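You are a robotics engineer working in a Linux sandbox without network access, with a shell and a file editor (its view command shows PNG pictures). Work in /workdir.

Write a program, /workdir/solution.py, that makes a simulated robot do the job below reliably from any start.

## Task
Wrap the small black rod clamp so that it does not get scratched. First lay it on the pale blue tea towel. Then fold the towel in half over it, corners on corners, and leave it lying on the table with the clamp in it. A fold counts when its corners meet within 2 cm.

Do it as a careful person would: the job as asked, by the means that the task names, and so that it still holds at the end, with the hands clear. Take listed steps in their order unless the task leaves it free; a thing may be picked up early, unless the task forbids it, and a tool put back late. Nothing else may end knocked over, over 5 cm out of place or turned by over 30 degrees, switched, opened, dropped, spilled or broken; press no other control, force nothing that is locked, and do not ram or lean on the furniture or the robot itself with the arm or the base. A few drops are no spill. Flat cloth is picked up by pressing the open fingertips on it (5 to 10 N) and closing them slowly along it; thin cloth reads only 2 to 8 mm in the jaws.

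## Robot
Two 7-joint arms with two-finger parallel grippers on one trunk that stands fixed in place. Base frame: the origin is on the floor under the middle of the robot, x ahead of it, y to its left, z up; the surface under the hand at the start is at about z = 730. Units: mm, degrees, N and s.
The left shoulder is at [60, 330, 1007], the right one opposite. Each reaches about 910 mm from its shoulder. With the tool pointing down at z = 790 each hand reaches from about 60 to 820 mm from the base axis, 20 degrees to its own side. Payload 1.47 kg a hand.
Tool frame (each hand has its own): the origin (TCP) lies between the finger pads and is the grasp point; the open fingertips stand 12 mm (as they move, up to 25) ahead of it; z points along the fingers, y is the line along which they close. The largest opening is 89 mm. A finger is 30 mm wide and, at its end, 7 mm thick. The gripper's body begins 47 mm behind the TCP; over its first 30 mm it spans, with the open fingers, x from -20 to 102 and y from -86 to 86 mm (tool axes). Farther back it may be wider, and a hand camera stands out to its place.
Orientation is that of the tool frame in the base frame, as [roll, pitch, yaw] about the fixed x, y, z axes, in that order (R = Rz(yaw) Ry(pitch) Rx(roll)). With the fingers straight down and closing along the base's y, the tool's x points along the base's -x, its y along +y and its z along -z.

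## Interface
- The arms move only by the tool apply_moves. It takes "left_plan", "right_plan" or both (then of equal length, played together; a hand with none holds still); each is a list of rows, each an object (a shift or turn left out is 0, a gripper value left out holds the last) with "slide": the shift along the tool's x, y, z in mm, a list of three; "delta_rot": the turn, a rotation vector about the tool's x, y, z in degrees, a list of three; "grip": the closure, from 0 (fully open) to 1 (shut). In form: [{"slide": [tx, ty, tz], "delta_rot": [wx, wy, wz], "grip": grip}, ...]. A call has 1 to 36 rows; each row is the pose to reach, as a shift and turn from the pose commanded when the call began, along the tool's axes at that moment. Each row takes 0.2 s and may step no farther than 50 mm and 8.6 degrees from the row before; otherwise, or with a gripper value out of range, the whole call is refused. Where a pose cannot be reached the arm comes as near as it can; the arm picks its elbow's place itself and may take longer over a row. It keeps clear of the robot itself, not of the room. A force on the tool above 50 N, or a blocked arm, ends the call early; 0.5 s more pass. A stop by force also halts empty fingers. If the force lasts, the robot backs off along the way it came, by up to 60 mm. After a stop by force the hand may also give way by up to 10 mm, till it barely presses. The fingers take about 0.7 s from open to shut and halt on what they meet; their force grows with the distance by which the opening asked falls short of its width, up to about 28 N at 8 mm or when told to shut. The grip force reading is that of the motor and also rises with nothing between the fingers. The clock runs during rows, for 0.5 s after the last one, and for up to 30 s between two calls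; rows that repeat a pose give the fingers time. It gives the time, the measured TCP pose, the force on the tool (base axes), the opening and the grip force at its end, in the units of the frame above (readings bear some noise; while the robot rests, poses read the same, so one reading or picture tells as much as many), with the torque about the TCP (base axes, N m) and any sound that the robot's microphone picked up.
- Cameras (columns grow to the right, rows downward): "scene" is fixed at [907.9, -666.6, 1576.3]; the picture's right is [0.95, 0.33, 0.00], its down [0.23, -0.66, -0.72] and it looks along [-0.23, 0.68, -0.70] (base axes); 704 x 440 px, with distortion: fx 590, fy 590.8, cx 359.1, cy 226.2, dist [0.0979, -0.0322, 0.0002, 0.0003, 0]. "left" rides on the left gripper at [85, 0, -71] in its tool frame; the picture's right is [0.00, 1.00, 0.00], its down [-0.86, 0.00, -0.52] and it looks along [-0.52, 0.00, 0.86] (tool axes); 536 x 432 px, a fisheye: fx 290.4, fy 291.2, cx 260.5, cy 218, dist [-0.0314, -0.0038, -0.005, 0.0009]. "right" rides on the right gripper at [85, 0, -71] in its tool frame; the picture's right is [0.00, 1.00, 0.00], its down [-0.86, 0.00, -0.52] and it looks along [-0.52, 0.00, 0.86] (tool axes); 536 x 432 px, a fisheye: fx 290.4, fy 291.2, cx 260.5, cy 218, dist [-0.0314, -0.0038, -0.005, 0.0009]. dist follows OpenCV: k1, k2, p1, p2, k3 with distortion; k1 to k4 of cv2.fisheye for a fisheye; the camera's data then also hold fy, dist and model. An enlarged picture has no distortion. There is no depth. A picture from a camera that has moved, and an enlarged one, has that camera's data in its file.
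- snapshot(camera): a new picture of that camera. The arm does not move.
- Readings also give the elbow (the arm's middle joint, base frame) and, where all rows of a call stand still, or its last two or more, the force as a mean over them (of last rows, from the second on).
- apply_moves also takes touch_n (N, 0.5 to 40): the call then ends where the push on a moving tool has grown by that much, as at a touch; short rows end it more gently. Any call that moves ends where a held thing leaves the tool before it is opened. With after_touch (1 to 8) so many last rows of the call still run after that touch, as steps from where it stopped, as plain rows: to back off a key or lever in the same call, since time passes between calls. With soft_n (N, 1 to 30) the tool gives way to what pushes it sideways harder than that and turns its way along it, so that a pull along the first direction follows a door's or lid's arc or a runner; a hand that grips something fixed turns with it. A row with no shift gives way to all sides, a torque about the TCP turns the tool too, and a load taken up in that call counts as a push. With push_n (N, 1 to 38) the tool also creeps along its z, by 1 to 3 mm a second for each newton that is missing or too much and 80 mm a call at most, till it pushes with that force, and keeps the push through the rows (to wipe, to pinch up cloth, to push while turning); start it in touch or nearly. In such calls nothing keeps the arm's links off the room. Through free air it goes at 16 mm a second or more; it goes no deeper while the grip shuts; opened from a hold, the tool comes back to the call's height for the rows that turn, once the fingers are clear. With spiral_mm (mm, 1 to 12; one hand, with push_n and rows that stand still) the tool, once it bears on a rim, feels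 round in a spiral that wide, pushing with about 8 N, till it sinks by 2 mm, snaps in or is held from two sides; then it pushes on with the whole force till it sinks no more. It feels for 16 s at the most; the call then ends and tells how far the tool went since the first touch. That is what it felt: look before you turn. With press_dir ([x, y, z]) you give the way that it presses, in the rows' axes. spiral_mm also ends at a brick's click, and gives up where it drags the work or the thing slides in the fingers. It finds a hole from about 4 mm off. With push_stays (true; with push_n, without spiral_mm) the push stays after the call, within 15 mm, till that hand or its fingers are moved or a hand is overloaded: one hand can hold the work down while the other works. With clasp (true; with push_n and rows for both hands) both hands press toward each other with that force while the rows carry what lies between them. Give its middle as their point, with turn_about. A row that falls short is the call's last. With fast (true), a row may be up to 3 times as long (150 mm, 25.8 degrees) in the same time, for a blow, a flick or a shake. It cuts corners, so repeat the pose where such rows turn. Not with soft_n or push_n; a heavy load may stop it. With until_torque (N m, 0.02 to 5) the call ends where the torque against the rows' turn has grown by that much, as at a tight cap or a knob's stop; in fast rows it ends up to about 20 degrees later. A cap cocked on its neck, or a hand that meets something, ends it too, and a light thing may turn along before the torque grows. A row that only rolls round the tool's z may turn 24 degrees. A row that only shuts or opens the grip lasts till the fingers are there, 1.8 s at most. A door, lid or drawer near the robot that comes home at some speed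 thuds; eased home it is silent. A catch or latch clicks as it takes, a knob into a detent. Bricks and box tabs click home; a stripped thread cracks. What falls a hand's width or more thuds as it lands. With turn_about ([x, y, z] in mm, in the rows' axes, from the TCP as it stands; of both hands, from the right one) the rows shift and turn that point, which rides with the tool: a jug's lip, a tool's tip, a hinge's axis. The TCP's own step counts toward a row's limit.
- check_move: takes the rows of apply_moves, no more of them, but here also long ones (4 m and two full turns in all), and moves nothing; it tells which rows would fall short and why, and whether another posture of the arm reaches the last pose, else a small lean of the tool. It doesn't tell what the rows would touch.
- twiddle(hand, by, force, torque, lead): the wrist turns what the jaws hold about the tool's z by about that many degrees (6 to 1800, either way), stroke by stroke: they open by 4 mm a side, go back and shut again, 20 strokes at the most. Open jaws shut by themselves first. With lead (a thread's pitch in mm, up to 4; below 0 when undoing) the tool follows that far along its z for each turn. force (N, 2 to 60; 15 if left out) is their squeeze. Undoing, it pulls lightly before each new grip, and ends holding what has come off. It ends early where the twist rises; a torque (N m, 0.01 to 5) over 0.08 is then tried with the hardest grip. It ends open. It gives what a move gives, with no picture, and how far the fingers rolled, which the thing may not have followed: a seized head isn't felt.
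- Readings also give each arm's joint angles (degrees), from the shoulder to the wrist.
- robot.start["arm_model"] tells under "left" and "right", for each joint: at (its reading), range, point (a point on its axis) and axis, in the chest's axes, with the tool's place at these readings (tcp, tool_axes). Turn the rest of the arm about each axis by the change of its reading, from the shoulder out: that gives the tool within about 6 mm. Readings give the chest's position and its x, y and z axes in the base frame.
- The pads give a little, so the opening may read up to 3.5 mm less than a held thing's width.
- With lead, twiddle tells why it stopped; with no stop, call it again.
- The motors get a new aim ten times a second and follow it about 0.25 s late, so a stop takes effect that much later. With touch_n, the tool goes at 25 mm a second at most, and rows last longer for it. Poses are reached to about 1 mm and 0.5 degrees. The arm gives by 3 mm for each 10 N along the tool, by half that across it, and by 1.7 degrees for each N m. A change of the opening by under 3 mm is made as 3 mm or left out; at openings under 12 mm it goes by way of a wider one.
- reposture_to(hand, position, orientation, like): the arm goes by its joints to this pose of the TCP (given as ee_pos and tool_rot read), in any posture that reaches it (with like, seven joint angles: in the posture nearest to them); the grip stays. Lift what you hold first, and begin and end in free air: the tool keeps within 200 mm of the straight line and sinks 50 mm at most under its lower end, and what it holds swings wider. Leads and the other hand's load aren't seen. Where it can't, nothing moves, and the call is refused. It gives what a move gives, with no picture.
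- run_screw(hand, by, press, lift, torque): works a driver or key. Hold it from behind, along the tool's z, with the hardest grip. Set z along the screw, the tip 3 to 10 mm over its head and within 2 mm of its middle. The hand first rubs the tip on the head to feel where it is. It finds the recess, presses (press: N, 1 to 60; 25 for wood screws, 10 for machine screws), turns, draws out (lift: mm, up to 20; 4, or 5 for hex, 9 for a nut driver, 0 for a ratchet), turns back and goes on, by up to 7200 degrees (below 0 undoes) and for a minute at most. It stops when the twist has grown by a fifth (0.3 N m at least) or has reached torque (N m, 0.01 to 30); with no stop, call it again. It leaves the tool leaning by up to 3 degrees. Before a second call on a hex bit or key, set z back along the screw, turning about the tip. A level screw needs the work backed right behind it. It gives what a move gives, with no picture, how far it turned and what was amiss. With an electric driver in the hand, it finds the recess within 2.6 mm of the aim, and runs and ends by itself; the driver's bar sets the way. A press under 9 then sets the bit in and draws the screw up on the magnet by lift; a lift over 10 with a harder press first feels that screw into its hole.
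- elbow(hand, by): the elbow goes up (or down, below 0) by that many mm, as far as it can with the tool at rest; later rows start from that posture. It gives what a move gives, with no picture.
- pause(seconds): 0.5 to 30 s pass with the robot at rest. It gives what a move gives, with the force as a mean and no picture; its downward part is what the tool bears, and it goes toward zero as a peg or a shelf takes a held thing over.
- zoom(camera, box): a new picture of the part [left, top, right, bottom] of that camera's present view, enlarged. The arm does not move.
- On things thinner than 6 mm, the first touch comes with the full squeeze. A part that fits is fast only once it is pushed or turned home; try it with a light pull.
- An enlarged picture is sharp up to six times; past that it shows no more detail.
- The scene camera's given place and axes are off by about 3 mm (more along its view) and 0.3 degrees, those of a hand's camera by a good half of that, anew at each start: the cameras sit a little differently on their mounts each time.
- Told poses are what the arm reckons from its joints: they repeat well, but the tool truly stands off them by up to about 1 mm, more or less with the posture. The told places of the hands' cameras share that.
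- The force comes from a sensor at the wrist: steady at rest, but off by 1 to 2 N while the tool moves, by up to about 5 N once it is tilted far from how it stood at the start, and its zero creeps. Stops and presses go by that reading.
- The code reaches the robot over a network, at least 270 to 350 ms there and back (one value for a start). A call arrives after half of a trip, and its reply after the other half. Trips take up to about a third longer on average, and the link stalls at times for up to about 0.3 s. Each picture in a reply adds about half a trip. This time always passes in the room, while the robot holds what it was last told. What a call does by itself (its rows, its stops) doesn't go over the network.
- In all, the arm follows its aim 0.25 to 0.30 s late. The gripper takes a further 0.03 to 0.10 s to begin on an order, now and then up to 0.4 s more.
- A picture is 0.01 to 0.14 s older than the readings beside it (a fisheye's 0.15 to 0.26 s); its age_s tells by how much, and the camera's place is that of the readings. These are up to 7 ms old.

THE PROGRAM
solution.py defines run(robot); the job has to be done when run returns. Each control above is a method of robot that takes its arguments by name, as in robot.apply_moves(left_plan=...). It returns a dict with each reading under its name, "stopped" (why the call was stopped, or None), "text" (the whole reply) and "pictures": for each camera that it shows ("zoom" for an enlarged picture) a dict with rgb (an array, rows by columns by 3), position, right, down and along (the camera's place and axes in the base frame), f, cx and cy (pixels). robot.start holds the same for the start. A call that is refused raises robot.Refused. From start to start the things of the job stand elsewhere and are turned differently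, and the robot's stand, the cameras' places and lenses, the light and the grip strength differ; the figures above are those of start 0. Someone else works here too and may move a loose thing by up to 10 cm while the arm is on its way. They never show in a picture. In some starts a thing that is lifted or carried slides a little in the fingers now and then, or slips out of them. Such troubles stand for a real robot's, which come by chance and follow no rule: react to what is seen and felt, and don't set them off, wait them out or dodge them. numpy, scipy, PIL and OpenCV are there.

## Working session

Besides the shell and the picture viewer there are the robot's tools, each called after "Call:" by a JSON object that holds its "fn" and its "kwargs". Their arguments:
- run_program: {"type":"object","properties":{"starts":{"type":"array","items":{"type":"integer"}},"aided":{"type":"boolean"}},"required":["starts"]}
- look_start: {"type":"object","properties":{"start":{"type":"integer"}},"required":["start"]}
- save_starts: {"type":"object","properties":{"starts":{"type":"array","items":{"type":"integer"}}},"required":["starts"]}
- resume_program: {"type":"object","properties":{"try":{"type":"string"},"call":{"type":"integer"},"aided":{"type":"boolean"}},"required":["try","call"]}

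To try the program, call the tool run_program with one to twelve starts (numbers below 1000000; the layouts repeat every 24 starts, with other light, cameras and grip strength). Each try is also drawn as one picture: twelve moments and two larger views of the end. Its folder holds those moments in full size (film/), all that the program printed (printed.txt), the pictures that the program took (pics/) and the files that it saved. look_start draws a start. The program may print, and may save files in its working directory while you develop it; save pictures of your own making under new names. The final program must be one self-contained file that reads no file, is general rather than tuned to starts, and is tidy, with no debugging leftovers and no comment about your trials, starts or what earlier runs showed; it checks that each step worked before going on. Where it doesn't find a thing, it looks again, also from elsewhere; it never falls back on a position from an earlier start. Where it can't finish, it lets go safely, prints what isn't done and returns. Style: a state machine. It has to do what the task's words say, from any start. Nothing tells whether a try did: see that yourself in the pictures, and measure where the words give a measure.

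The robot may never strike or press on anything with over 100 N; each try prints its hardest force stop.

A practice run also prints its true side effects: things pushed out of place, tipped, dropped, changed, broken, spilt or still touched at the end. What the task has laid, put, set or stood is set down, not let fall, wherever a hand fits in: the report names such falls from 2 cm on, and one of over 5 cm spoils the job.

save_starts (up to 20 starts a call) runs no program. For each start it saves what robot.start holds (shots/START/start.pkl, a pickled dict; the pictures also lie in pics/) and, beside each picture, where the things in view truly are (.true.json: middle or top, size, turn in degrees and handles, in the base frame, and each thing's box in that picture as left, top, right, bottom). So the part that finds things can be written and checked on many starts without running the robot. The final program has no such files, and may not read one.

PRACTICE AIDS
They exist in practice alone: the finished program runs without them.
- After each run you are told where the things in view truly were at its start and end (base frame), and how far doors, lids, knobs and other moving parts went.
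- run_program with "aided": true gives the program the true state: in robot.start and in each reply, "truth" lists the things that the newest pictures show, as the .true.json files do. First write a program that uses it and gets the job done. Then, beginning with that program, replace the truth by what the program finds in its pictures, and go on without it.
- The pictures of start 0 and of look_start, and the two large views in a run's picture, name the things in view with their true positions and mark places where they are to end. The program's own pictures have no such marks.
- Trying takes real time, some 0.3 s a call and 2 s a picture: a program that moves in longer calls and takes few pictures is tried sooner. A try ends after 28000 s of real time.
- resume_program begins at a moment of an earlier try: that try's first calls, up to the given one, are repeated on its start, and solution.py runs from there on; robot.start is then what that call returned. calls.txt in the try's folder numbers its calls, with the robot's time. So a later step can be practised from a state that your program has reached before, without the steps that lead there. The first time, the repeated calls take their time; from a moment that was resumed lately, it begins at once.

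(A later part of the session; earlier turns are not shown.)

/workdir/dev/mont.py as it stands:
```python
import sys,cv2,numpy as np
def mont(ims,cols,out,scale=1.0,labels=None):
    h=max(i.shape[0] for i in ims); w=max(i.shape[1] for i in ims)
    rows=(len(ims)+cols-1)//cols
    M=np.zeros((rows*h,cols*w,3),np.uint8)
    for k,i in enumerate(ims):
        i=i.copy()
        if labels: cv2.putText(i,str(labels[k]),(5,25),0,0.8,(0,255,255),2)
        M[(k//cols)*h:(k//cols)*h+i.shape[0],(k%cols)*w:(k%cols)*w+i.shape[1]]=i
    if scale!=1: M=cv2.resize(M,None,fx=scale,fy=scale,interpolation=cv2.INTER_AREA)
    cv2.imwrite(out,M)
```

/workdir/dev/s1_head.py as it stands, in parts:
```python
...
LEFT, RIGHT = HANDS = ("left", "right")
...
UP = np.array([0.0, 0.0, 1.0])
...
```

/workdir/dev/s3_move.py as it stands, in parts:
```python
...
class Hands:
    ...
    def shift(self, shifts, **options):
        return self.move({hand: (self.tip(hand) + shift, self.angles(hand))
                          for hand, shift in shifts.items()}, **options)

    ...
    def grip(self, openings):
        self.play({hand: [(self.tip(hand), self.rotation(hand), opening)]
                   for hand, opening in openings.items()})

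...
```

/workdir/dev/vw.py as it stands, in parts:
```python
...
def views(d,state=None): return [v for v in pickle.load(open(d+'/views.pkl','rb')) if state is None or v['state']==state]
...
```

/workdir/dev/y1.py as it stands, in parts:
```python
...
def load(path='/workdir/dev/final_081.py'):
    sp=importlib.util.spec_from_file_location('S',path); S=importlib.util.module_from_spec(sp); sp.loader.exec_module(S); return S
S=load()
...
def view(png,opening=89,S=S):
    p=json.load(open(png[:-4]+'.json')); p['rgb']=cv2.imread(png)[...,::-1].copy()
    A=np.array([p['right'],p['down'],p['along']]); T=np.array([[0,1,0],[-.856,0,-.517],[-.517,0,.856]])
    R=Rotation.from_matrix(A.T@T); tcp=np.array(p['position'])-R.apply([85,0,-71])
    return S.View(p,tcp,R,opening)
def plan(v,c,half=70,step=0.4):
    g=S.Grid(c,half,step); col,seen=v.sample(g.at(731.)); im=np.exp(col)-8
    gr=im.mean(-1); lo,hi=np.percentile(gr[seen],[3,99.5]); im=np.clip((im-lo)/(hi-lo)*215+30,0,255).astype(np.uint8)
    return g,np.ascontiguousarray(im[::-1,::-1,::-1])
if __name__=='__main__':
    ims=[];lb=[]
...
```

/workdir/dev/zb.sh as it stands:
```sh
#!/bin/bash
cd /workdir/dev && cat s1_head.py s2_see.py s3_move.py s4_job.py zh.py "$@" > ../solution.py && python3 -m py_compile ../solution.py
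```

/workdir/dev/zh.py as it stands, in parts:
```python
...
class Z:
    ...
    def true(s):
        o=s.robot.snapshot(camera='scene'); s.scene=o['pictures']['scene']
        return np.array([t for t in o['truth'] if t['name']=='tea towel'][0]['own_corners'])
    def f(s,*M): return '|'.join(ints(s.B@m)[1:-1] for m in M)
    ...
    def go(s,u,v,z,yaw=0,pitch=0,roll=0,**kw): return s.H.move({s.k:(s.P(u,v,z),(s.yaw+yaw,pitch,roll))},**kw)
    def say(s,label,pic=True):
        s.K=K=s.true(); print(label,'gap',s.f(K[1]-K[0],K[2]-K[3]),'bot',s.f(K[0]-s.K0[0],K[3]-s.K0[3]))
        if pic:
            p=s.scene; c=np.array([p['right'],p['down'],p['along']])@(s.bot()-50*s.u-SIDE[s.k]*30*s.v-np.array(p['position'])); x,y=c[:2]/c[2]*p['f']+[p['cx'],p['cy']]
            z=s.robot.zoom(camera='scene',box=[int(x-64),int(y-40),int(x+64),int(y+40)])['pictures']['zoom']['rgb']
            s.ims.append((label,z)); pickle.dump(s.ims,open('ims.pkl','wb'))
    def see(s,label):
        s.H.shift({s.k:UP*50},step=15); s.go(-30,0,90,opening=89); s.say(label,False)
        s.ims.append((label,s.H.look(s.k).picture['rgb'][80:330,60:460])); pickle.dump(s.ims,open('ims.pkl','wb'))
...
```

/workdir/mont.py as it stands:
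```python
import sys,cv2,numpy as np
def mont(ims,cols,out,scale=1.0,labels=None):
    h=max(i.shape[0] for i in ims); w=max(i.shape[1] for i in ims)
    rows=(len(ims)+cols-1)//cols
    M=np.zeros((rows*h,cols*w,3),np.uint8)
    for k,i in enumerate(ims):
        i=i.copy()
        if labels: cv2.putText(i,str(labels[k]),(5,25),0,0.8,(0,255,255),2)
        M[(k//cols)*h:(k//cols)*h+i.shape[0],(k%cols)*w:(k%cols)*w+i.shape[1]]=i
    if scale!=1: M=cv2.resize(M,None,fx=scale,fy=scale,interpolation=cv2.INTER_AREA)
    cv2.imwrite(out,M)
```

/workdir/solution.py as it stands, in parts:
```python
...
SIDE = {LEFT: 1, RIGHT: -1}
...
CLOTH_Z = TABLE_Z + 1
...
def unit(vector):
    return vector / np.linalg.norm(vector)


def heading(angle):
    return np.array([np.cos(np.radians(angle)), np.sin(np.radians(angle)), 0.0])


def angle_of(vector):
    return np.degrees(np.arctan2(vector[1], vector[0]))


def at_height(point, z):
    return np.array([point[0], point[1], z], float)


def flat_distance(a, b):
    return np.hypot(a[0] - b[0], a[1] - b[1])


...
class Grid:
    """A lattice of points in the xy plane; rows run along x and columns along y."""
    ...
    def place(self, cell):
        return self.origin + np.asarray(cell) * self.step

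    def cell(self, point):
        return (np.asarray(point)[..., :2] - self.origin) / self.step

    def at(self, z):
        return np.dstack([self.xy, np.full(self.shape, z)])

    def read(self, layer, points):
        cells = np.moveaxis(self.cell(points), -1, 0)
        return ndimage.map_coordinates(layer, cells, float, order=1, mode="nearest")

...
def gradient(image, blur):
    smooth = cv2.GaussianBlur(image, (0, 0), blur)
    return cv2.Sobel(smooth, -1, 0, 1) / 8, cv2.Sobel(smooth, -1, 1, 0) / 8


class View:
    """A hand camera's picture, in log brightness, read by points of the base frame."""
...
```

Call:
{"fn": "resume_program", "kwargs": {"try": "082_start64", "call": 76, "aided": true}}

```text
start 64: the program ran to its end; ended at 190 s after 30 calls; force stops 0; side effects: none; picture: runs/087_start64/film.png
truly, at the start (base frame, mm): rod clamp middle [700.0, 175.0, 742.0], turned -17.0 degrees; tea towel middle [599.0, -51.0, 731.0], its own corners [[728.0, 129.0, 731.0], [430.0, 79.0, 731.0], [475.0, -222.0, 731.0], [773.0, -171.0, 731.0]], 100% lying open; tea table top top [715.0, 300.0, 730.0], turned -90.0 degrees; mug middle [598.0, 330.0, 777.0], turned -140.0 degrees; mug middle [778.0, 400.0, 777.0], turned -100.0 degrees; flask cup middle [900.0, 400.0, 962.0], turned -90.0 degrees; mug middle [628.0, 500.0, 777.0], turned 180.0 degrees; vacuum flask middle [900.0, 400.0, 856.0], turned -90.0 degrees
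truly, at the end (base frame, mm): rod clamp middle [571.0, -47.0, 743.0], turned -87.0 degrees; tea towel middle [591.0, -51.0, 736.0], its own corners [[652.0, 97.0, 731.0], [659.0, 95.0, 732.0], [654.0, -199.0, 737.0], [661.0, -195.0, 731.0]], 50% lying open; tea table top top [715.0, 300.0, 730.0], turned -90.0 degrees; mug middle [598.0, 330.0, 777.0], turned -140.0 degrees; mug middle [778.0, 400.0, 777.0], turned -100.0 degrees; vacuum flask middle [900.0, 400.0, 856.0], turned -90.0 degrees; flask cup middle [900.0, 400.0, 962.0], turned -90.0 degrees; mug middle [628.0, 500.0, 777.0], turned 180.0 degrees
truly, parts that move: kettle switch turns from 0 (shut) to 14 (open) degrees: 0 at the start, 0 to 0 on the way, 0 at the end; kettle lid turns from 0 (shut) to 82 (open) degrees: -0 at the start, -0 to -0 on the way, -0 at the end
left [18,-12] right [-15,-5] laid gap -33,-36,2|-48,19,68 bot 0,-1,0|0,0,0
released gap -20,-30,26|-7,-4,6 bot 0,-1,0|0,0,0
smoothed gap 7,-2,1|-7,-4,6 bot -6,-8,0|0,0,0
```

```bash
cd /workdir && for d in runs/071_start*; do echo -n "${d##*start}: "; grep -o 'smooth [^ ]*' $d/printed.txt | tr '\n' ' '; grep -o 'align [^ ]*' $d/printed.txt | tr '\n' ' '; grep -o 'held [^ ]*' $d/printed.txt | tr '\n' ' '; echo; done
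cat > dev/y4.py <<'EOF'
# test set for the corner measure: (label, hand, View, top, bottom)
from y1 import *
import pickle
def dataset():
    out=[]
    for d in sorted(glob.glob('/workdir/runs/0[5-8]*/views.pkl')):
        for i,v in enumerate(pickle.load(open(d,'rb'))):
            if v['state']=='measure' and v['truth']:
                t=[t for t in v['truth'] if t['name']=='tea towel']
                if not t: continue
                K=np.array(t[0]['own_corners']); a,b=(1,0) if v['hand']=='left' else (2,3)
                out.append((d.split('/')[3].replace('_start',':')+v['hand'][0]+str(i),v['hand'],v['picture'],v['tcp'],v['R'],v['opening'],K[a],K[b]))
    E={60:[[603,91,731],[603,73,733],[673,-206,731],[676,-197,731]],61:[[637,100,731],[633,97,733],[667,-189,732],[667,-194,731]],62:[[635,103,731],[636,99,733],[672,-182,732],[671,-191,731]],
    63:[[634,55,731],[633,52,739],[678,-229,731],[671,-239,731]],64:[[652,97,731],[658,92,742],[633,-194,732],[648,-192,731]],65:[[635,102,731],[636,96,733],[671,-181,732],[669,-191,731]],
    66:[[623,111,731],[625,106,733],[647,-181,732],[666,-175,731]],67:[[637,95,731],[632,94,733],[674,-188,731],[671,-197,731]],68:[[628,56,731],[629,54,733],[664,-226,732],[660,-237,731]],
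    69:[[627,111,731],[632,96,735],[659,-182,732],[660,-181,731]],70:[[632,153,731],[631,151,733],[667,-131,731],[665,-139,731]],71:[[635,106,731],[640,96,732],[670,-182,732],[670,-188,731]]}
    for k,K in E.items():
        K=np.array(K,float)
        for h,(a,b) in (('left',(1,0)),('right',(2,3))):
            V=view(sorted(glob.glob(f'/workdir/runs/082_start{k}/pics/*_{h}.png'))[-1])
            out.append((f'082:{k}{h[0]}',h,V.picture,V.tcp,V.tool_axes,89,K[a],K[b]))
    return out
if __name__=='__main__':
    D=dataset(); pickle.dump(D,open('/workdir/dev/meas.pkl','wb')); print(len(D),np.round(sorted(np.linalg.norm(d[-1]-d[-2]) for d in D)).astype(int).tolist())
EOF
cd dev && python3 y4.py
```

```text
10: smooth -2,-9,2|-3,5,2 align 1,2,0|-1,-1,0 held -48,19,40|-3,2,23 
14: smooth 1,-18,4|-8,1,2 smooth 3,-10,1|-9,1,2 align 1,1,0|-1,-1,0 held -49,18,40|-2,2,25 
17: smooth -2,-5,4|-4,1,2 align 2,1,0|1,-2,0 held -51,19,40|-3,2,22 
2: smooth -6,-22,12|-9,-1,1 smooth 3,-11,4|-9,-5,1 align 0,-2,0|-1,-1,0 held -48,20,40|-2,2,25 
24: smooth -3,1,2|6,5,0 align 0,-2,0|-5,1,0 held -45,16,40|-3,3,24 
31: smooth -4,1,2|7,11,1 align -1,-2,0|1,1,0 held -50,21,40|-2,2,24 
33: smooth -1,2,3|1,6,1 align 1,0,0|-2,-3,0 held -48,17,40|-3,1,25 
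34: smooth -1,-7,2|7,11,0 align 0,-1,0|-1,0,0 held -50,21,40|-1,0,19 
35: smooth 0,-4,2|0,8,2 align 0,-3,0|-4,-3,0 held -46,21,41|-2,1,23 
37: smooth -3,-7,2|4,9,0 align -1,-1,0|-2,0,0 held -48,21,40|-4,4,24 
39: smooth -2,-3,2|-1,5,2 align 0,-1,0|-4,-2,0 held -46,19,40|-2,2,23 
6: smooth -4,1,4|3,7,0 align 2,-1,0|-4,0,0 held -47,16,41|-3,1,24 
86 [2, 2, 3, 3, 3, 4, 4, 4, 4, 4, 4, 4, 4, 4, 4, 4, 4, 4, 4, 5, 5, 5, 5, 5, 5, 5, 5, 5, 5, 5, 6, 6, 6, 6, 6, 6, 6, 6, 6, 6, 7, 7, 7, 7, 7, 8, 8, 8, 8, 8, 8, 9, 9, 9, 9, 9, 9, 9, 9, 9, 10, 10, 10, 10, 10, 10, 11, 11, 11, 12, 12, 12, 12, 12, 13, 13, 13, 15, 16, 18, 19, 20, 20, 21, 24, 26]
```

```bash
cd /workdir && for d in runs/071_start*; do echo -n "${d##*start}: "; grep -o 'fold [^ ]*' $d/printed.txt | tr '\n' ' '; grep -o 'aim [^ ]*' $d/printed.txt | tr '\n' ' '; echo; done; diff <(sed -n '/^CLAMP_PAST/,/^NEAT/p' runs/071_start2/solution.py) <(sed -n '/^CLAMP_PAST/,/^NEAT/p' dev/s4_job.py) | head -40
cat > dev/y5.py <<'EOF'
from y1 import *
import pickle
from scipy import ndimage
from importlib import reload
D=pickle.load(open('/workdir/dev/meas.pkl','rb'))
exec(open('/workdir/dev/m1.py').read(),S.__dict__)
rng=np.random.default_rng(int(sys.argv[1]) if len(sys.argv)>1 else 0)
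u=S.heading(9.6); v=S.heading(99.6); bad=[]; E=[]
for lab,h,p,tcp,R,op,top,bot in D:
    V=S.View(p,tcp,Rotation.from_matrix(R),op); o=S.unit(u+S.SIDE[h]*v); guess=S.at_height(bot+rng.normal(0,4,3),731)
    r=S.find_layers(V,guess,o)
    if r is None: print(lab,'none'); continue
    t,b=r; e=((t-b)-(top-bot))[:2]; g=S.flat_distance(t,b); tg=S.flat_distance(top,bot); E.append((np.linalg.norm(e),g-tg))
    if abs(g-tg)>4 or (np.linalg.norm(e)>6 and tg>8):
        print(lab,'true',np.round([(top-bot)@u,(top-bot)@v,top[2]-bot[2]]),'got',np.round([(t-b)@u,(t-b)@v]))
        G,im=plan(V,bot-15*o,60,0.4)
        for q,c in ((t,(0,0,255)),(b,(255,0,0))):
            x=np.array(G.shape)-1-G.cell(q); cv2.circle(im,(int(x[1]),int(x[0])),5,c,1)
        bad.append((lab,im))
E=np.array(E); print('n',len(E),'vec err',np.percentile(E[:,0],[50,90,100]).round(1),'gap err',np.percentile(E[:,1],[0,10,50,90,100]).round(1))
if bad: mont([b for _,b in bad[:15]],5,'/workdir/v/a.png',1,[l for l,_ in bad])
EOF
cat > dev/m1.py <<'EOF'
def corner_scores(slopes, inward, full_rise):
    """For each place, how well its two edges show, if a corner lay there with this diagonal."""
    rays = []
    for side in (1, -1):
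        answers = []
        for turn in range(-20, 21, 4):
            edge = angle_of(inward) + side * 45 + turn
            rise = np.tensordot(heading(edge - side * 90)[:2], slopes, 1).astype(np.float32)
            ray = np.zeros((73, 73), np.float32)
            np.add.at(ray, tuple(np.round(36 + np.outer(heading(edge)[:2], range(3, 35)))
                                 .astype(int)), 1 / 32)
            answers.append(cv2.filter2D(np.tanh(rise / full_rise), -1, ray))
        rays.append(np.max(answers, 0))
    return np.array(rays)

def find_layers(view, guess, outward):
    grid = Grid(guess, 80, 1.0)
    grey, seen = view.grey(grid)
    slopes = np.array(gradient(grey, 0.9)) * seen
    middle = np.linalg.norm(grid.xy - (guess - 60 * outward)[:2], axis=-1) < 18
    grain = np.median(np.hypot(*slopes)[middle])
    rays = corner_scores(slopes, -outward, 3 * grain)
    global DBG
    DBG = grid, grey, rays, grain
    score = rays.min(0) * (np.linalg.norm(grid.xy - guess[:2], axis=-1) < 40)
    t = at_height(grid.place(np.unravel_index(score.argmax(), grid.shape)), CLOTH_Z)
    return t, guess
EOF
cat > dev/y6.py <<'EOF'
from y1 import *
import pickle
D=pickle.load(open('/workdir/dev/meas.pkl','rb'))
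exec(open('/workdir/dev/m1.py').read(),S.__dict__)
u=S.heading(9.6); v=S.heading(99.6); ims=[];lb=[]
for lab,h,p,tcp,R,op,top,bot in sorted(D,key=lambda d:-np.linalg.norm(d[-1]-d[-2]))[:12]:
    V=S.View(p,tcp,Rotation.from_matrix(R),op); o=S.unit(u+S.SIDE[h]*v); S.find_layers(V,S.at_height(bot,731),o); G,grey,rays,grain=S.DBG
    lo,hi=np.percentile(grey,[3,99.5]); a=np.clip((grey-lo)/(hi-lo),0,1); b=np.clip(rays.min(0),0,1)
    for x in (a,b): ims.append(cv2.resize(cv2.cvtColor((x[::-1,::-1][45:135,35:125]*255).astype(np.uint8),8),None,fx=3,fy=3))
    lb+= [lab,f'{grain:.4f}']
mont(ims,6,'/workdir/v/a.png',1,lb)
EOF
cd dev; python3 y6.py
```

```text
10: fold 3,-8,0|-2,-7,0 aim 0,-1,0|-1,1,0|2,3,0|-1,3,0 
14: fold 5,-8,0|-2,-6,0 aim -1,0,0|0,0,0|1,2,0|0,1,0 
17: fold 2,1,0|2,0,0 aim 0,0,0|-2,1,0|-1,0,0|0,0,0 
2: fold 4,-11,0|-5,-5,0 aim 0,0,0|0,1,0|3,3,0|2,-1,0 
24: fold 2,-4,0|-1,-3,0 aim 0,1,0|0,0,0|0,2,0|0,2,0 
31: fold 10,-9,0|-7,-8,0 aim -1,1,0|0,0,0|-1,0,0|6,0,0 
33: fold 3,-3,0|1,-3,0 aim 0,1,0|-1,1,0|-2,2,0|-2,2,0 
34: fold 6,-8,0|-2,-4,0 aim 0,0,0|-1,0,0|5,1,0|4,-3,0 
35: fold -3,-3,0|0,0,0 aim 0,1,0|0,0,0|2,3,0|1,0,0 
37: fold 2,-15,0|-2,-8,0 aim 0,1,0|1,0,0|9,5,0|-1,0,0 
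39: fold -2,-3,0|-2,-1,0 aim -1,0,0|0,1,0|3,2,0|1,-1,0 
6: fold 1,-3,0|-2,-1,0 aim 1,0,0|-1,1,0|1,1,0|1,-1,0 
13c13,14
< # Tool angles (yaw from the folding direction, pitch, roll) at each stage of the fold.
---
> # Tool angles (yaw from the folding direction, pitch, roll) at each stage of the fold. The right
> # hand rights itself by way of a sideways lean, which keeps its wrist from flipping over.
14a16
> LIFT_ANGLES = {LEFT: (-124, 0, 0), RIGHT: (36, 24, 26)}
19,20c21,22
< # The fingertips' places (short of the far edge, above the cloth) at the end of the fold: to see
< # the far corners, to draw the slack out of the top layer, and to let its corners fall forward.
---
> # The fingertips' places (short of the far edge, above the cloth) at the end of the fold: first
> # to see the far corners, then to let the held corners fall forward onto them.
22,27c24,28
< DRAW_PLACE = {LEFT: (28, 22), RIGHT: (52, 40)}
< RELEASE_PLACE = {LEFT: (28, 10), RIGHT: (52, 40)}
< LAY_SPREAD = 12.0           # how much further apart the hands are there than at the pinch
< LAY_OFFSET = 8.0            # how far their middle is right of the towel's
< LEFT_FLAP = 38.5            # how far beyond the fingertips the left corner comes to lie
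< EDGE_TENSION = 3.0
---
> LAY_PLACE = {LEFT: (28, 22), RIGHT: (52, 40)}
> LAY_SPREAD = 14.0           # how much further apart the hands are there: the edge stays taut
> LAY_OFFSET = 7.0            # how far their middle is right of the towel's
> LEFT_DESCENT = 12.0         # the left hand comes down by this before it opens
> LEFT_FLAP = 38.5            # how far beyond its fingertips the left corner comes to lie
```

View /workdir/v/a.png

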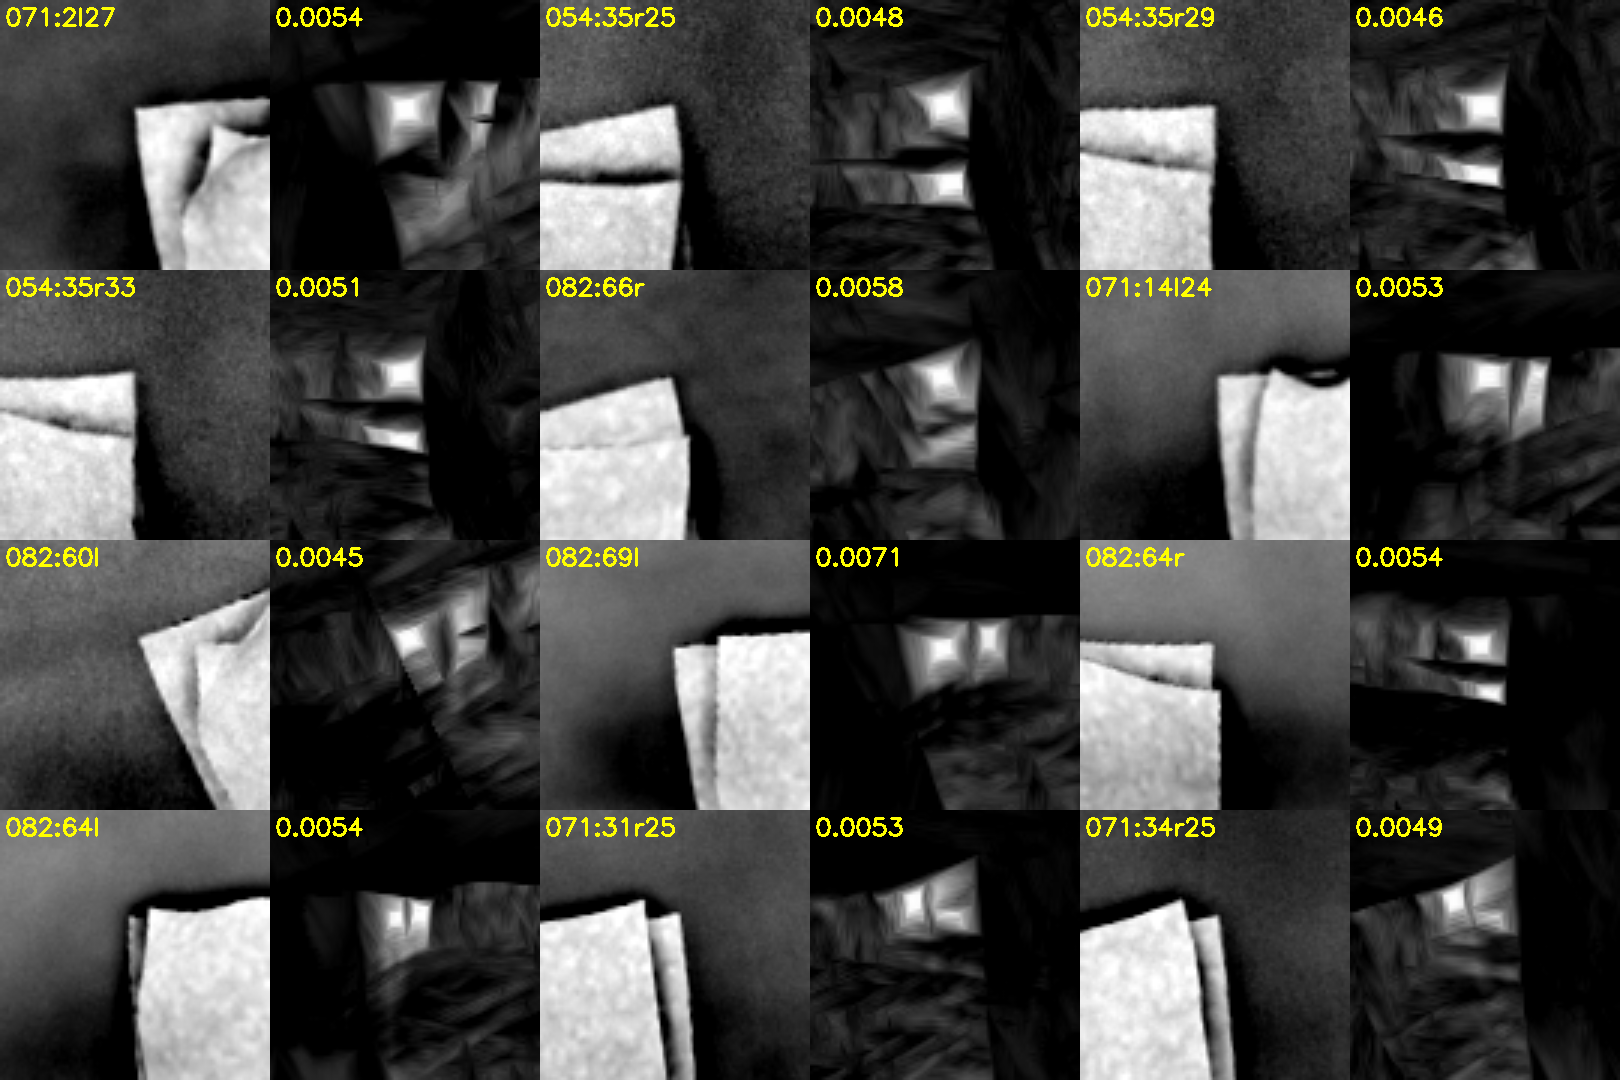

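```bash
cd /workdir/dev && cat > z1.py <<'EOF'
def run(robot):
    z=Z(robot); H=z.H; z.say('start',False)
    k=z.k=LEFT if flat_distance(z.K[0],z.K[1])>flat_distance(z.K[2],z.K[3]) else RIGHT; s=SIDE[k]
    o=HANDS[k==LEFT]; H.shift({o:UP*100+[0,-100*s,0]})
    for back,hgt in ((85,9),(85,6.5)):
        H.grip({k:0})
        z.go(-18,-s*back,50,yaw=-90*s*0); z.go(-18,-s*back,hgt,step=10); z.say('down',False)
        z.go(-18,0,hgt,step=5)
        z.see(f'stroke{back},{hgt}')
EOF
./zb.sh z1.py; for k in 52 53 55; do grep snapshot ../runs/081_start$k/calls.txt | awk '{printf "%s ",$1}' | rev | cut -d' ' -f1-16 | rev; echo; done
cat > m1.py <<'EOF'
def corner_edges(slopes, inward, response):
    """For each place, how well its two edges show, if a corner lay there with this diagonal."""
    rays = []
    for side in (1, -1):
        answers = []
        for turn in range(-20, 21, 4):
            edge = angle_of(inward) + side * 45 + turn
            rise = np.tensordot(heading(edge - side * 90)[:2], slopes, 1).astype(np.float32)
            ray = np.zeros((73, 73), np.float32)
            np.add.at(ray, tuple(np.round(36 + np.outer(heading(edge)[:2], range(3, 35)))
                                 .astype(int)), 1 / 32)
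            answers.append(cv2.filter2D(response(rise), -1, ray))
        rays.append(np.max(answers, 0))
    return np.array(rays)

def find_layers(view, guess, outward):
    grid = Grid(guess, 80, 1.0)
    grey, seen = view.grey(grid)
    slopes = np.array(gradient(grey, 0.9)) * seen
    middle = np.linalg.norm(grid.xy - (guess - 60 * outward)[:2], axis=-1) < 18
    grain = np.median(np.hypot(*slopes)[middle])
    rays = corner_edges(slopes, -outward, lambda rise: np.arcsinh(rise / grain))
    score = np.sqrt(np.maximum(rays, 0).prod(0))
    peaks = (score == ndimage.maximum_filter(score, 7)) & (rays.min(0) > THR)
    peaks &= np.linalg.norm(grid.xy - guess[:2], axis=-1) < 45
    global DBG
    DBG = grid, grey, rays/4, grain
    order = np.argsort(-score[peaks])
    global PK
    PK = grid.xy[peaks][order], score[peaks][order], rays[:,peaks].T[order]
    corners = [at_height(xy, CLOTH_Z) for xy in grid.xy[peaks][order][:2]]
    if not corners: return None
    if len(corners) == 1: return corners[0], guess
    first, second = corners
    return (second, first) if (first - second) @ outward > 5 else (first, second)
THR=0.9
EOF
cat > y7.py <<'EOF'
from y1 import *
import pickle
D=pickle.load(open('/workdir/dev/meas.pkl','rb'))
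exec(open('/workdir/dev/m1.py').read(),S.__dict__)
u=S.heading(9.6); v=S.heading(99.6); S.THR=0.6
for lab,h,p,tcp,R,op,top,bot in sorted(D,key=lambda d:-np.linalg.norm(d[-1]-d[-2]))[:int(sys.argv[1])]:
    V=S.View(p,tcp,Rotation.from_matrix(R),op); o=S.unit(u+S.SIDE[h]*v); S.find_layers(V,S.at_height(bot,731),o); xy,sc,r=S.PK
    f=lambda d:f'{d[:2]@u[:2]:.0f},{d[:2]@v[:2]*S.SIDE[h]:.0f}'
    print(lab,f(top-bot),'|',' '.join(f'({f(a-bot[:2])}) {c[0]:.1f}/{c[1]:.1f}' for a,b,c in list(zip(xy,sc,r))[:4]))
EOF
python3 y7.py 44
```

```text
071:2l27 -6,-22 | (-1,1) 3.6/3.6 (-4,-27) 3.5/2.4 (-11,-23) 2.5/2.2 (-39,1) 1.2/3.4
054:35r25 -22,-1 | (-25,-2) 3.7/3.6 (1,0) 3.7/3.5 (-24,-20) 1.0/3.5 (-2,-33) 0.9/3.3
054:35r29 -21,-4 | (0,-0) 3.6/3.6 (-21,-6) 3.9/3.2 (-1,-16) 1.3/2.8 (-33,-6) 3.6/0.8
054:35r33 -20,-3 | (0,-1) 3.7/3.5 (-22,-4) 3.6/3.2 (4,-32) 0.8/3.3 (9,-41) 0.8/2.6
082:66r -20,3 | (0,-1) 3.6/3.4 (-21,3) 3.8/1.7 (-41,-3) 3.2/0.8 (-4,-35) 0.6/3.3
071:14l24 1,-18 | (-1,-1) 3.2/3.5 (-2,-18) 3.0/2.8 (-10,-13) 2.6/2.9 (-10,2) 1.3/3.6
082:60l -3,-18 | (2,-1) 3.5/3.5 (6,-21) 3.5/2.3 (-2,-20) 1.9/2.8 (-12,-5) 1.2/3.4
082:69l 2,-16 | (-1,2) 3.5/3.4 (1,-15) 4.0/2.5 (-36,3) 0.7/3.3 (-2,-24) 3.5/0.6
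082:64r -15,-1 | (-16,-1) 4.1/3.0 (1,-3) 3.6/3.3 (2,-20) 1.1/3.1 (8,-38) 0.8/3.3
082:64l 5,-6 | (-1,-5) 4.1/3.5 (1,3) 3.9/3.2 (-19,5) 0.8/3.5 (-3,-44) 3.6/0.7
071:31r25 7,-11 | (7,-11) 3.3/3.8 (1,1) 3.5/2.9 (8,0) 3.0/2.7 (6,-37) 0.7/3.8
071:34r25 7,-11 | (8,-10) 3.4/4.0 (-1,3) 3.3/2.7 (7,0) 3.0/2.8 (-7,-8) 3.5/1.3
054:25r25 9,-9 | (8,-6) 3.2/3.8 (1,2) 3.7/2.7 (8,0) 3.1/2.9 (-27,0) 3.8/0.8
082:63r 9,-9 | (9,-12) 3.5/3.9 (8,-1) 3.1/2.7 (-2,1) 3.6/2.2 (-30,-2) 3.6/1.0
071:2l31 3,-11 | (-1,1) 3.7/3.6 (2,-11) 4.1/3.2 (-25,3) 1.1/3.2 (1,-38) 4.0/0.8
082:68r 6,-10 | (2,-10) 3.3/3.6 (-3,0) 3.3/3.0 (2,-37) 0.9/3.5 (-43,-0) 3.2/0.7
054:20r25 8,-9 | (7,-8) 3.7/4.0 (7,0) 2.7/3.3 (-0,2) 3.3/2.6 (-30,1) 3.3/1.1
054:10l24 3,-11 | (-0,-2) 3.3/3.5 (4,-13) 3.9/1.9 (-43,2) 0.7/3.4 (-27,-11) 0.6/1.8
082:71l 3,-11 | (0,0) 3.4/3.5 (4,-12) 3.9/2.1 (-36,1) 0.9/3.5 (-7,-37) 2.0/0.7
054:32r27 8,-7 | (7,-6) 3.4/3.7 (1,0) 3.2/2.4 (9,-35) 0.8/3.8 (-15,-3) 3.0/0.9
071:14l28 3,-10 | (1,-1) 3.6/3.5 (-1,-15) 4.1/1.7 (-3,-20) 3.8/0.9 (-0,-32) 4.0/0.7
054:14r25 -10,-3 | (1,1) 3.5/3.4 (-11,-4) 3.5/2.7 (1,-12) 1.6/3.4 (0,-31) 0.8/3.2
082:65r 4,-10 | (5,-3) 3.6/3.8 (4,-12) 3.2/4.1 (4,-42) 1.0/4.0 (1,-30) 0.9/4.1
071:2r32 -9,5 | (-1,4) 3.2/3.2 (-10,4) 4.1/2.5 (-28,5) 3.8/0.7 (2,-13) 0.8/3.1
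054:36r25 5,-8 | (5,-9) 3.3/4.1 (-0,1) 3.5/2.8 (5,-0) 3.3/2.9 (-30,-0) 3.7/0.9
071:2r28 -9,1 | (0,-0) 3.8/3.5 (-11,2) 4.3/2.9 (-20,-0) 4.2/1.1 (-1,-10) 1.2/3.3
082:60r -4,8 | (-4,8) 4.1/2.7 (3,-2) 2.0/3.5 (3,-15) 0.9/3.5 (4,-38) 0.8/3.6
082:67r 4,-8 | (5,-8) 3.1/3.9 (-1,-0) 3.6/3.0 (4,-1) 3.5/3.0 (-29,-2) 3.6/1.1
054:13r25 6,-7 | (7,-7) 3.6/3.9 (1,2) 3.3/2.7 (6,-1) 2.9/3.0 (-30,-1) 3.5/0.8
071:10l28 -2,-9 | (-0,-1) 3.6/3.4 (-1,-10) 3.7/1.8 (-25,3) 0.7/2.7 (17,0) 0.6/2.0
071:14r29 -9,-2 | (0,-0) 4.0/3.5 (-10,-1) 4.2/2.0 (-31,-1) 3.5/0.7 (-1,-38) 0.7/3.4
071:37r28 3,-9 | (4,-8) 3.4/4.0 (3,1) 3.5/3.6 (-8,-9) 3.5/1.5 (-38,-2) 3.6/0.9
082:62r 2,-9 | (1,-1) 3.5/3.7 (-0,-9) 3.2/3.8 (-10,-11) 3.6/1.6 (-1,-29) 0.9/3.8
082:63l -1,-3 | (-1,0) 3.2/3.9 (-7,0) 3.1/4.0 (-25,6) 0.9/4.1 (-31,7) 0.9/4.1
053:7r27 4,-7 | (2,-8) 3.0/3.7 (-1,1) 3.2/3.2 (-0,-23) 0.8/3.8 (2,-34) 0.7/3.6
071:35r28 0,-8 | (-0,-10) 3.6/3.4 (1,-2) 3.4/3.4 (-23,-9) 3.4/0.9 (0,-38) 0.8/3.2
071:14r25 -8,-1 | (0,-1) 4.1/3.4 (-10,-1) 4.3/2.4 (-31,-0) 3.1/0.7 (-1,-30) 0.7/3.2
082:70r 3,-8 | (-1,1) 3.8/3.6 (2,-9) 3.1/4.1 (4,-36) 0.8/3.9 (-40,-2) 3.9/0.7
075:3l45 4,-7 | (1,-1) 3.5/3.2 (2,-7) 3.7/2.6 (-10,-1) 1.8/3.0 (-24,3) 0.7/3.0
071:24r25 6,-5 | (8,-4) 3.3/3.9 (6,0) 3.3/3.6 (-27,-1) 3.7/0.9 (-40,0) 3.5/0.8
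071:37l27 -3,-7 | (1,1) 3.5/3.5 (-1,-7) 3.4/2.9 (-6,-6) 3.1/3.1 (-6,-1) 2.7/3.3
054:15l27 3,-7 | (0,1) 3.6/3.4 (-28,-30) 0.6/0.7
071:34l24 -1,-7 | (1,1) 3.9/3.4 (-24,4) 0.8/3.3 (-34,-26) 0.7/0.8
071:6r25 3,-7 | (2,-1) 3.4/3.6 (2,-8) 3.1/3.8 (-37,-1) 3.5/0.7 (5,-37) 0.7/3.4bash: rev: command not found
bash: rev: command not found
bash: rev: command not found
bash: rev: command not found
bash: rev: command not found
bash: rev: command not found
```

Call:
{"fn": "resume_program", "kwargs": {"try": "081_start55", "call": 91, "aided": true}}

```text
start 55: the program ran to its end; ended at 211 s after 21 calls; force stops 0; side effects: none; picture: runs/088_start55/film.png
truly, at the start (base frame, mm): rod clamp middle [550.0, 234.0, 742.0], turned -143.0 degrees; tea towel middle [649.0, -1.0, 731.0], its own corners [[778.0, 179.0, 731.0], [480.0, 129.0, 731.0], [525.0, -172.0, 731.0], [823.0, -121.0, 731.0]], 100% lying open; tea table top top [765.0, 350.0, 730.0], turned -90.0 degrees; mug middle [640.0, 380.0, 777.0], turned -140.0 degrees
truly, at the end (base frame, mm): rod clamp middle [563.0, -7.0, 743.0], turned 97.0 degrees; tea towel middle [587.0, -13.0, 735.0], its own corners [[632.0, 142.0, 731.0], [636.0, 133.0, 732.0], [671.0, -154.0, 732.0], [665.0, -150.0, 731.0]], 49% lying open; tea table top top [765.0, 350.0, 730.0], turned -90.0 degrees; mug middle [640.0, 380.0, 777.0], turned -140.0 degrees; mug middle [820.0, 450.0, 777.0], turned -100.0 degrees; mug middle [670.0, 550.0, 777.0], turned 180.0 degrees; flask cup middle [950.0, 450.0, 962.0], turned -90.0 degrees; vacuum flask middle [950.0, 450.0, 856.0], turned -90.0 degrees
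truly, parts that move: kettle lid turns from 0 (shut) to 82 (open) degrees: -0 at the start, -0 to -0 on the way, -0 at the end; kettle switch turns from 0 (shut) to 14 (open) degrees: 0 at the start, 0 to 0 on the way, 0 at the end; water cooler cold paddle turns from 0 (shut) to 22 (open) degrees: -0 at the start, -0 to -0 on the way, -0 at the end
start gap -2,-1,2|13,13,0 bot 0,0,0|0,0,0
down gap -2,-1,2|13,13,0 bot 0,0,0|0,0,0
stroke85,9 gap -2,0,2|8,5,0 bot 0,-1,0|0,0,0
down gap -2,0,2|8,5,0 bot 0,-1,0|0,0,0
stroke85,6.5 gap 3,-9,1|5,-5,1 bot 1,-1,0|0,0,0
```

```bash
cd /workdir/dev && for k in 081_start52 081_start53 071_start2 071_start14; do grep snapshot ../runs/$k/calls.txt | tail -16 | awk '{printf "%s ",$1}'; echo; done; sed -i 's/^THR=0.9/THR=1.5/' m1.py; python3 y5.py 0
cat > z1.py <<'EOF'
def run(robot):
    z=Z(robot); H=z.H; z.say('start',False)
    k=z.k=LEFT if flat_distance(z.K[0],z.K[1])>flat_distance(z.K[2],z.K[3]) else RIGHT; s=SIDE[k]
    o=HANDS[k==LEFT]; H.shift({o:UP*100+[0,-100*s,0]})
    for back,hgt in ((85,9),(85,7.5),(85,6)):
        H.grip({k:0})
        z.go(-18,-s*back,50,yaw=-90*s*0); z.go(-18,-s*back,hgt,step=10)
        z.go(-18,0,hgt,step=5)
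        z.see(f'stroke{back},{hgt}')
EOF
./zb.sh z1.py
```

```text
76 77 79 80 82 83 96 97 118 119 121 122 132 133 135 136 
51 52 65 66 87 88 90 91 101 102 104 105 115 116 118 119 
70 74 75 76 80 84 99 101 102 104 105 122 124 125 127 128 
62 66 67 68 72 76 91 93 94 96 97 106 108 109 111 112 
054:20r25 true [8. 9. 0.] got [0. 8.]
054:23r25 true [-2.  4.  2.] got [-9. 11.]
054:27l24 true [ 1. -3.  3.] got [-8. -2.]
054:29r25 true [-1.  2.  2.] got [-4.  6.]
054:35l24 true [-3. -1.  2.] got [-7. -4.]
054:35r25 true [-22.   1.   8.] got [-27.   3.]
071:14l28 true [  3. -10.   1.] got [ -3. -13.]
071:17r28 true [-4.  1.  2.] got [-2. 12.]
071:2l27 true [ -6. -22.  12.] got [ -1. -28.]
071:33l24 true [-1.  2.  3.] got [ 7. -4.]
071:35l27 true [ 0. -4.  2.] got [-12.   0.]
071:39l24 true [-2. -3.  2.] got [ -8. -24.]
071:6l24 true [-4.  1.  4.] got [-8.  0.]
075:3r46 true [-3.  1.  2.] got [-6.  9.]
082:60l true [ -3. -18.   2.] got [  3. -18.]
082:60r true [-4. -8.  0.] got [ -7. -13.]
082:62l true [ 0. -4.  2.] got [-10.  -0.]
082:63l true [-1. -3.  8.] got [-7. -1.]
082:63r true [9. 9. 0.] got [2. 9.]
082:66l true [ 1. -5.  2.] got [ 1. -0.]
082:69r true [-1. -1.  1.] got [ 1. -7.]
082:70l true [-1. -2.  2.] got [  2. -11.]
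082:70r true [3. 8. 0.] got [ -4. -10.]
n 86 vec err [ 4.5 11.  22.1] gap err [-4.4 -1.4  1.1  5.6 21.7]
```

Call:
{"fn": "resume_program", "kwargs": {"try": "082_start69", "call": 91, "aided": true}}

```text
start 69: the program ran to its end; ended at 226 s after 27 calls; force stops 0; side effects: none; picture: runs/089_start69/film.png
truly, at the start (base frame, mm): rod clamp middle [680.0, 387.0, 742.0], turned 13.0 degrees; tea towel middle [549.0, -51.0, 731.0], its own corners [[678.0, 129.0, 731.0], [380.0, 79.0, 731.0], [425.0, -221.0, 731.0], [723.0, -171.0, 731.0]], 100% lying open; tea table top top [665.0, 300.0, 730.0], turned -90.0 degrees; mug middle [470.0, 418.0, 777.0], turned -140.0 degrees; mug middle [650.0, 489.0, 777.0], turned -100.0 degrees; mug middle [500.0, 589.0, 777.0], turned 180.0 degrees; flask cup middle [850.0, 400.0, 962.0], turned -90.0 degrees; vacuum flask middle [850.0, 400.0, 856.0], turned -90.0 degrees
truly, at the end (base frame, mm): tea towel middle [582.0, -33.0, 736.0], its own corners [[626.0, 113.0, 731.0], [607.0, 136.0, 735.0], [683.0, -150.0, 731.0], [664.0, -171.0, 731.0]], 53% lying open; tea table top top [665.0, 300.0, 730.0], turned -90.0 degrees; mug middle [470.0, 418.0, 777.0], turned -140.0 degrees; vacuum flask middle [850.0, 400.0, 856.0], turned -90.0 degrees; mug middle [650.0, 489.0, 777.0], turned -100.0 degrees; flask cup middle [850.0, 400.0, 962.0], turned -90.0 degrees
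truly, parts that move: kettle lid turns from 0 (shut) to 82 (open) degrees: -0 at the start, -0 to -0 on the way, -0 at the end; kettle switch turns from 0 (shut) to 14 (open) degrees: 0 at the start, 0 to 0 on the way, 0 at the end; water cooler cold paddle turns from 0 (shut) to 22 (open) degrees: -0 at the start, -0 to -0 on the way, -0 at the end
start gap 3,-15,4|-1,-1,1 bot 0,0,0|0,0,0
stroke85,9 gap -16,25,4|21,19,0 bot -1,2,0|5,9,0
stroke85,7.5 gap -16,25,4|21,19,0 bot -1,2,0|5,9,0
stroke85,6 gap -16,25,4|21,19,0 bot -1,2,0|5,9,0
```

View /workdir/v/a.png

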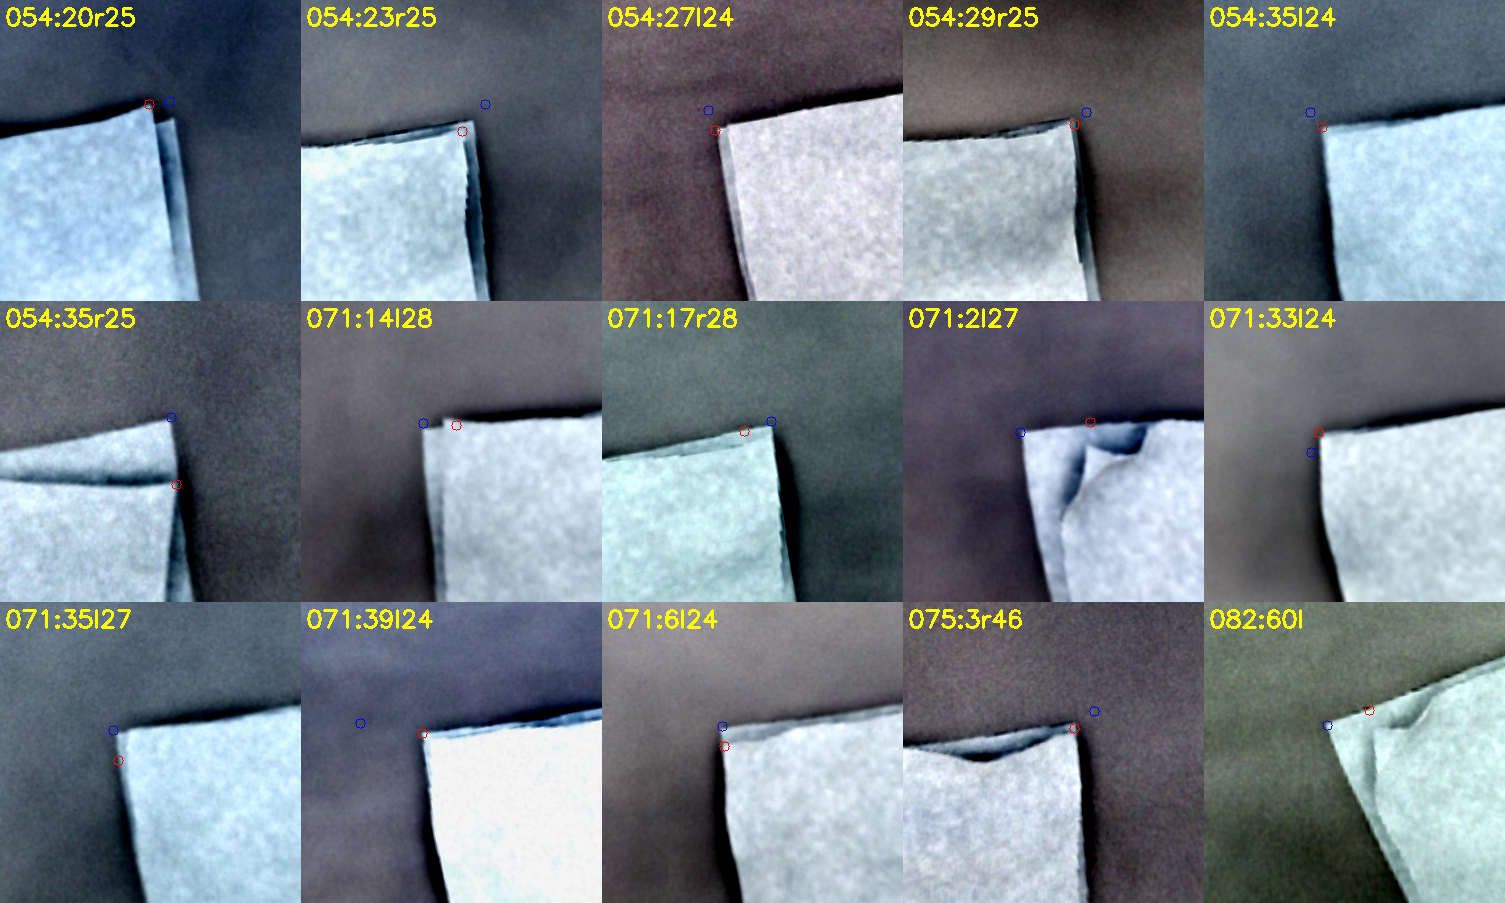

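```bash
cd /workdir/dev && cat > m1.py <<'EOF'
def corner_edges(slopes, inward, response, distances):
    """For each place, how well the two edges show at these distances, if a corner lay there."""
    edges = []
    for side in (1, -1):
        answers = []
        for turn in range(-20, 21, 4):
            edge = angle_of(inward) + side * 45 + turn
            rise = np.tensordot(heading(edge - side * 90)[:2], slopes, 1).astype(np.float32)
            ray = np.zeros((73, 73), np.float32)
            np.add.at(ray, tuple(np.round(36 + np.outer(heading(edge)[:2], distances))
                                 .astype(int)), 1 / len(distances))
            answers.append(cv2.filter2D(response(rise), -1, ray))
        edges.append(np.max(answers, 0))
    return np.array(edges)

def find_layers(view, guess, outward):
    grid = Grid(guess, 80, 1.0)
    grey, seen = view.grey(grid)
    slopes = np.array(gradient(grey, PAR['blur'])) * seen
    rays = corner_edges(slopes, -outward, lambda rise: np.arcsinh(rise / PAR['grain']), np.geomspace(PAR['d0'], PAR['d1'], 32))
    score = np.sqrt(np.maximum(rays, 0).prod(0))
    peaks = (score == ndimage.maximum_filter(score, PAR['win'])) & (rays.min(0) > PAR['thr'])
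    peaks &= np.linalg.norm(grid.xy - guess[:2], axis=-1) < 45
    global DBG
    DBG = grid, grey, rays/4, 0
    order = np.argsort(-score[peaks])
    global PK
    PK = grid.xy[peaks][order], score[peaks][order], rays[:,peaks].T[order]
    corners = [at_height(xy, CLOTH_Z) for xy in grid.xy[peaks][order][:2]]
    if not corners: return None
    if len(corners) == 1:
        top = corners[0]
        edges = np.array([heading(angle_of(outward) + turn) for turn in (45, -45)])
        return top, top + np.minimum(edges @ (guess - top), 0) @ edges
    first, second = corners
    return (second, first) if (first - second) @ outward > PAR['sw'] else (first, second)
PAR=dict(blur=0.9,grain=0.005,d0=2,d1=34,win=7,thr=1.5,sw=5)
EOF
cat > y8.py <<'EOF'
from y1 import *
import pickle,itertools
D=pickle.load(open('/workdir/dev/meas.pkl','rb'))
exec(open('/workdir/dev/m1.py').read(),S.__dict__)
u=S.heading(9.6); v=S.heading(99.6)
Vs=[S.View(p,tcp,Rotation.from_matrix(R),op) for lab,h,p,tcp,R,op,top,bot in D]
def test(**kw):
    P0=dict(S.PAR); S.PAR.update(kw); rng=np.random.default_rng(0); E=[]
    for V,(lab,h,p,tcp,R,op,top,bot) in zip(Vs,D):
        o=S.unit(u+S.SIDE[h]*v); r=S.find_layers(V,S.at_height(bot+rng.normal(0,2.5,3),731),o)
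        if r is None: E.append((99,99,0,0)); continue
        t,b=r; E.append((np.linalg.norm(((t-b)-(top-bot))[:2]),S.flat_distance(t,b)-S.flat_distance(top,bot),S.flat_distance(top,bot),S.flat_distance(t,b)))
    E=np.array(E); big=E[:,2]>11
    print(kw,'gap err',np.percentile(E[:,1],[0,10,50,90,100]).round(1),'big: vec',np.percentile(E[big,0],[50,90,100]).round(1),'false max',E[E[:,2]<8,3].max().round(1)); S.PAR.update(P0)
test()
for kw in eval(sys.argv[1]): test(**kw)
EOF
python3 y8.py "[dict(thr=1.2),dict(thr=1.8),dict(blur=0.7),dict(blur=0.7,thr=1.8),dict(blur=1.2),dict(d0=3),dict(d0=1.5),dict(d1=25),dict(win=5),dict(win=9),dict(win=11),dict(sw=0),dict(sw=2)]"
```

```text
{} gap err [-5.  -2.8  1.   4.  23.9] big: vec [ 1.4  4.6 22.8] false max 27.1
{'thr': 1.2} gap err [-5.  -0.6  1.9 12.7 38.8] big: vec [ 1.4  4.6 22.8] false max 42.4
{'thr': 1.8} gap err [-5.  -3.2  0.7  3.  10.9] big: vec [ 1.4  4.6 22.8] false max 13.2
{'blur': 0.7} gap err [-5.  -3.2  0.8  3.9 10.9] big: vec [ 1.4  4.6 22.8] false max 14.1
{'blur': 0.7, 'thr': 1.8} gap err [-5.  -3.2  0.8  3.   8.8] big: vec [ 1.4  4.6 22.8] false max 11.0
{'blur': 1.2} gap err [-5.  -3.3  0.9  5.4 36.5] big: vec [ 1.4  4.6 22.8] false max 39.6
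{'d0': 3} gap err [-5.  -3.5  0.9  3.5 36.5] big: vec [ 1.4  5.  24.2] false max 39.6
{'d0': 1.5} gap err [-5.  -1.2  1.2  9.  35.7] big: vec [ 1.4  4.6 22.8] false max 39.3
{'d1': 25} gap err [-5.  -1.7  1.1 12.8 29.6] big: vec [ 2.  10.3 23.3] false max 33.2
{'win': 5} gap err [-3.6 -1.1  1.2  6.8 23.9] big: vec [ 1.4  4.6 22.8] false max 27.1
{'win': 9} gap err [-5.4 -3.3  0.8  5.5 36.3] big: vec [ 1.4  4.6 22.8] false max 39.5
{'win': 11} gap err [-6.9 -3.6  0.7  8.1 36.3] big: vec [ 1.4  4.6 22.8] false max 39.5
{'sw': 0} gap err [-5.  -2.8  1.   4.  23.9] big: vec [ 1.2  4.6 27.8] false max 27.1
{'sw': 2} gap err [-5.  -2.8  1.   4.  23.9] big: vec [1.2 3.8 5.8] false max 27.1
```

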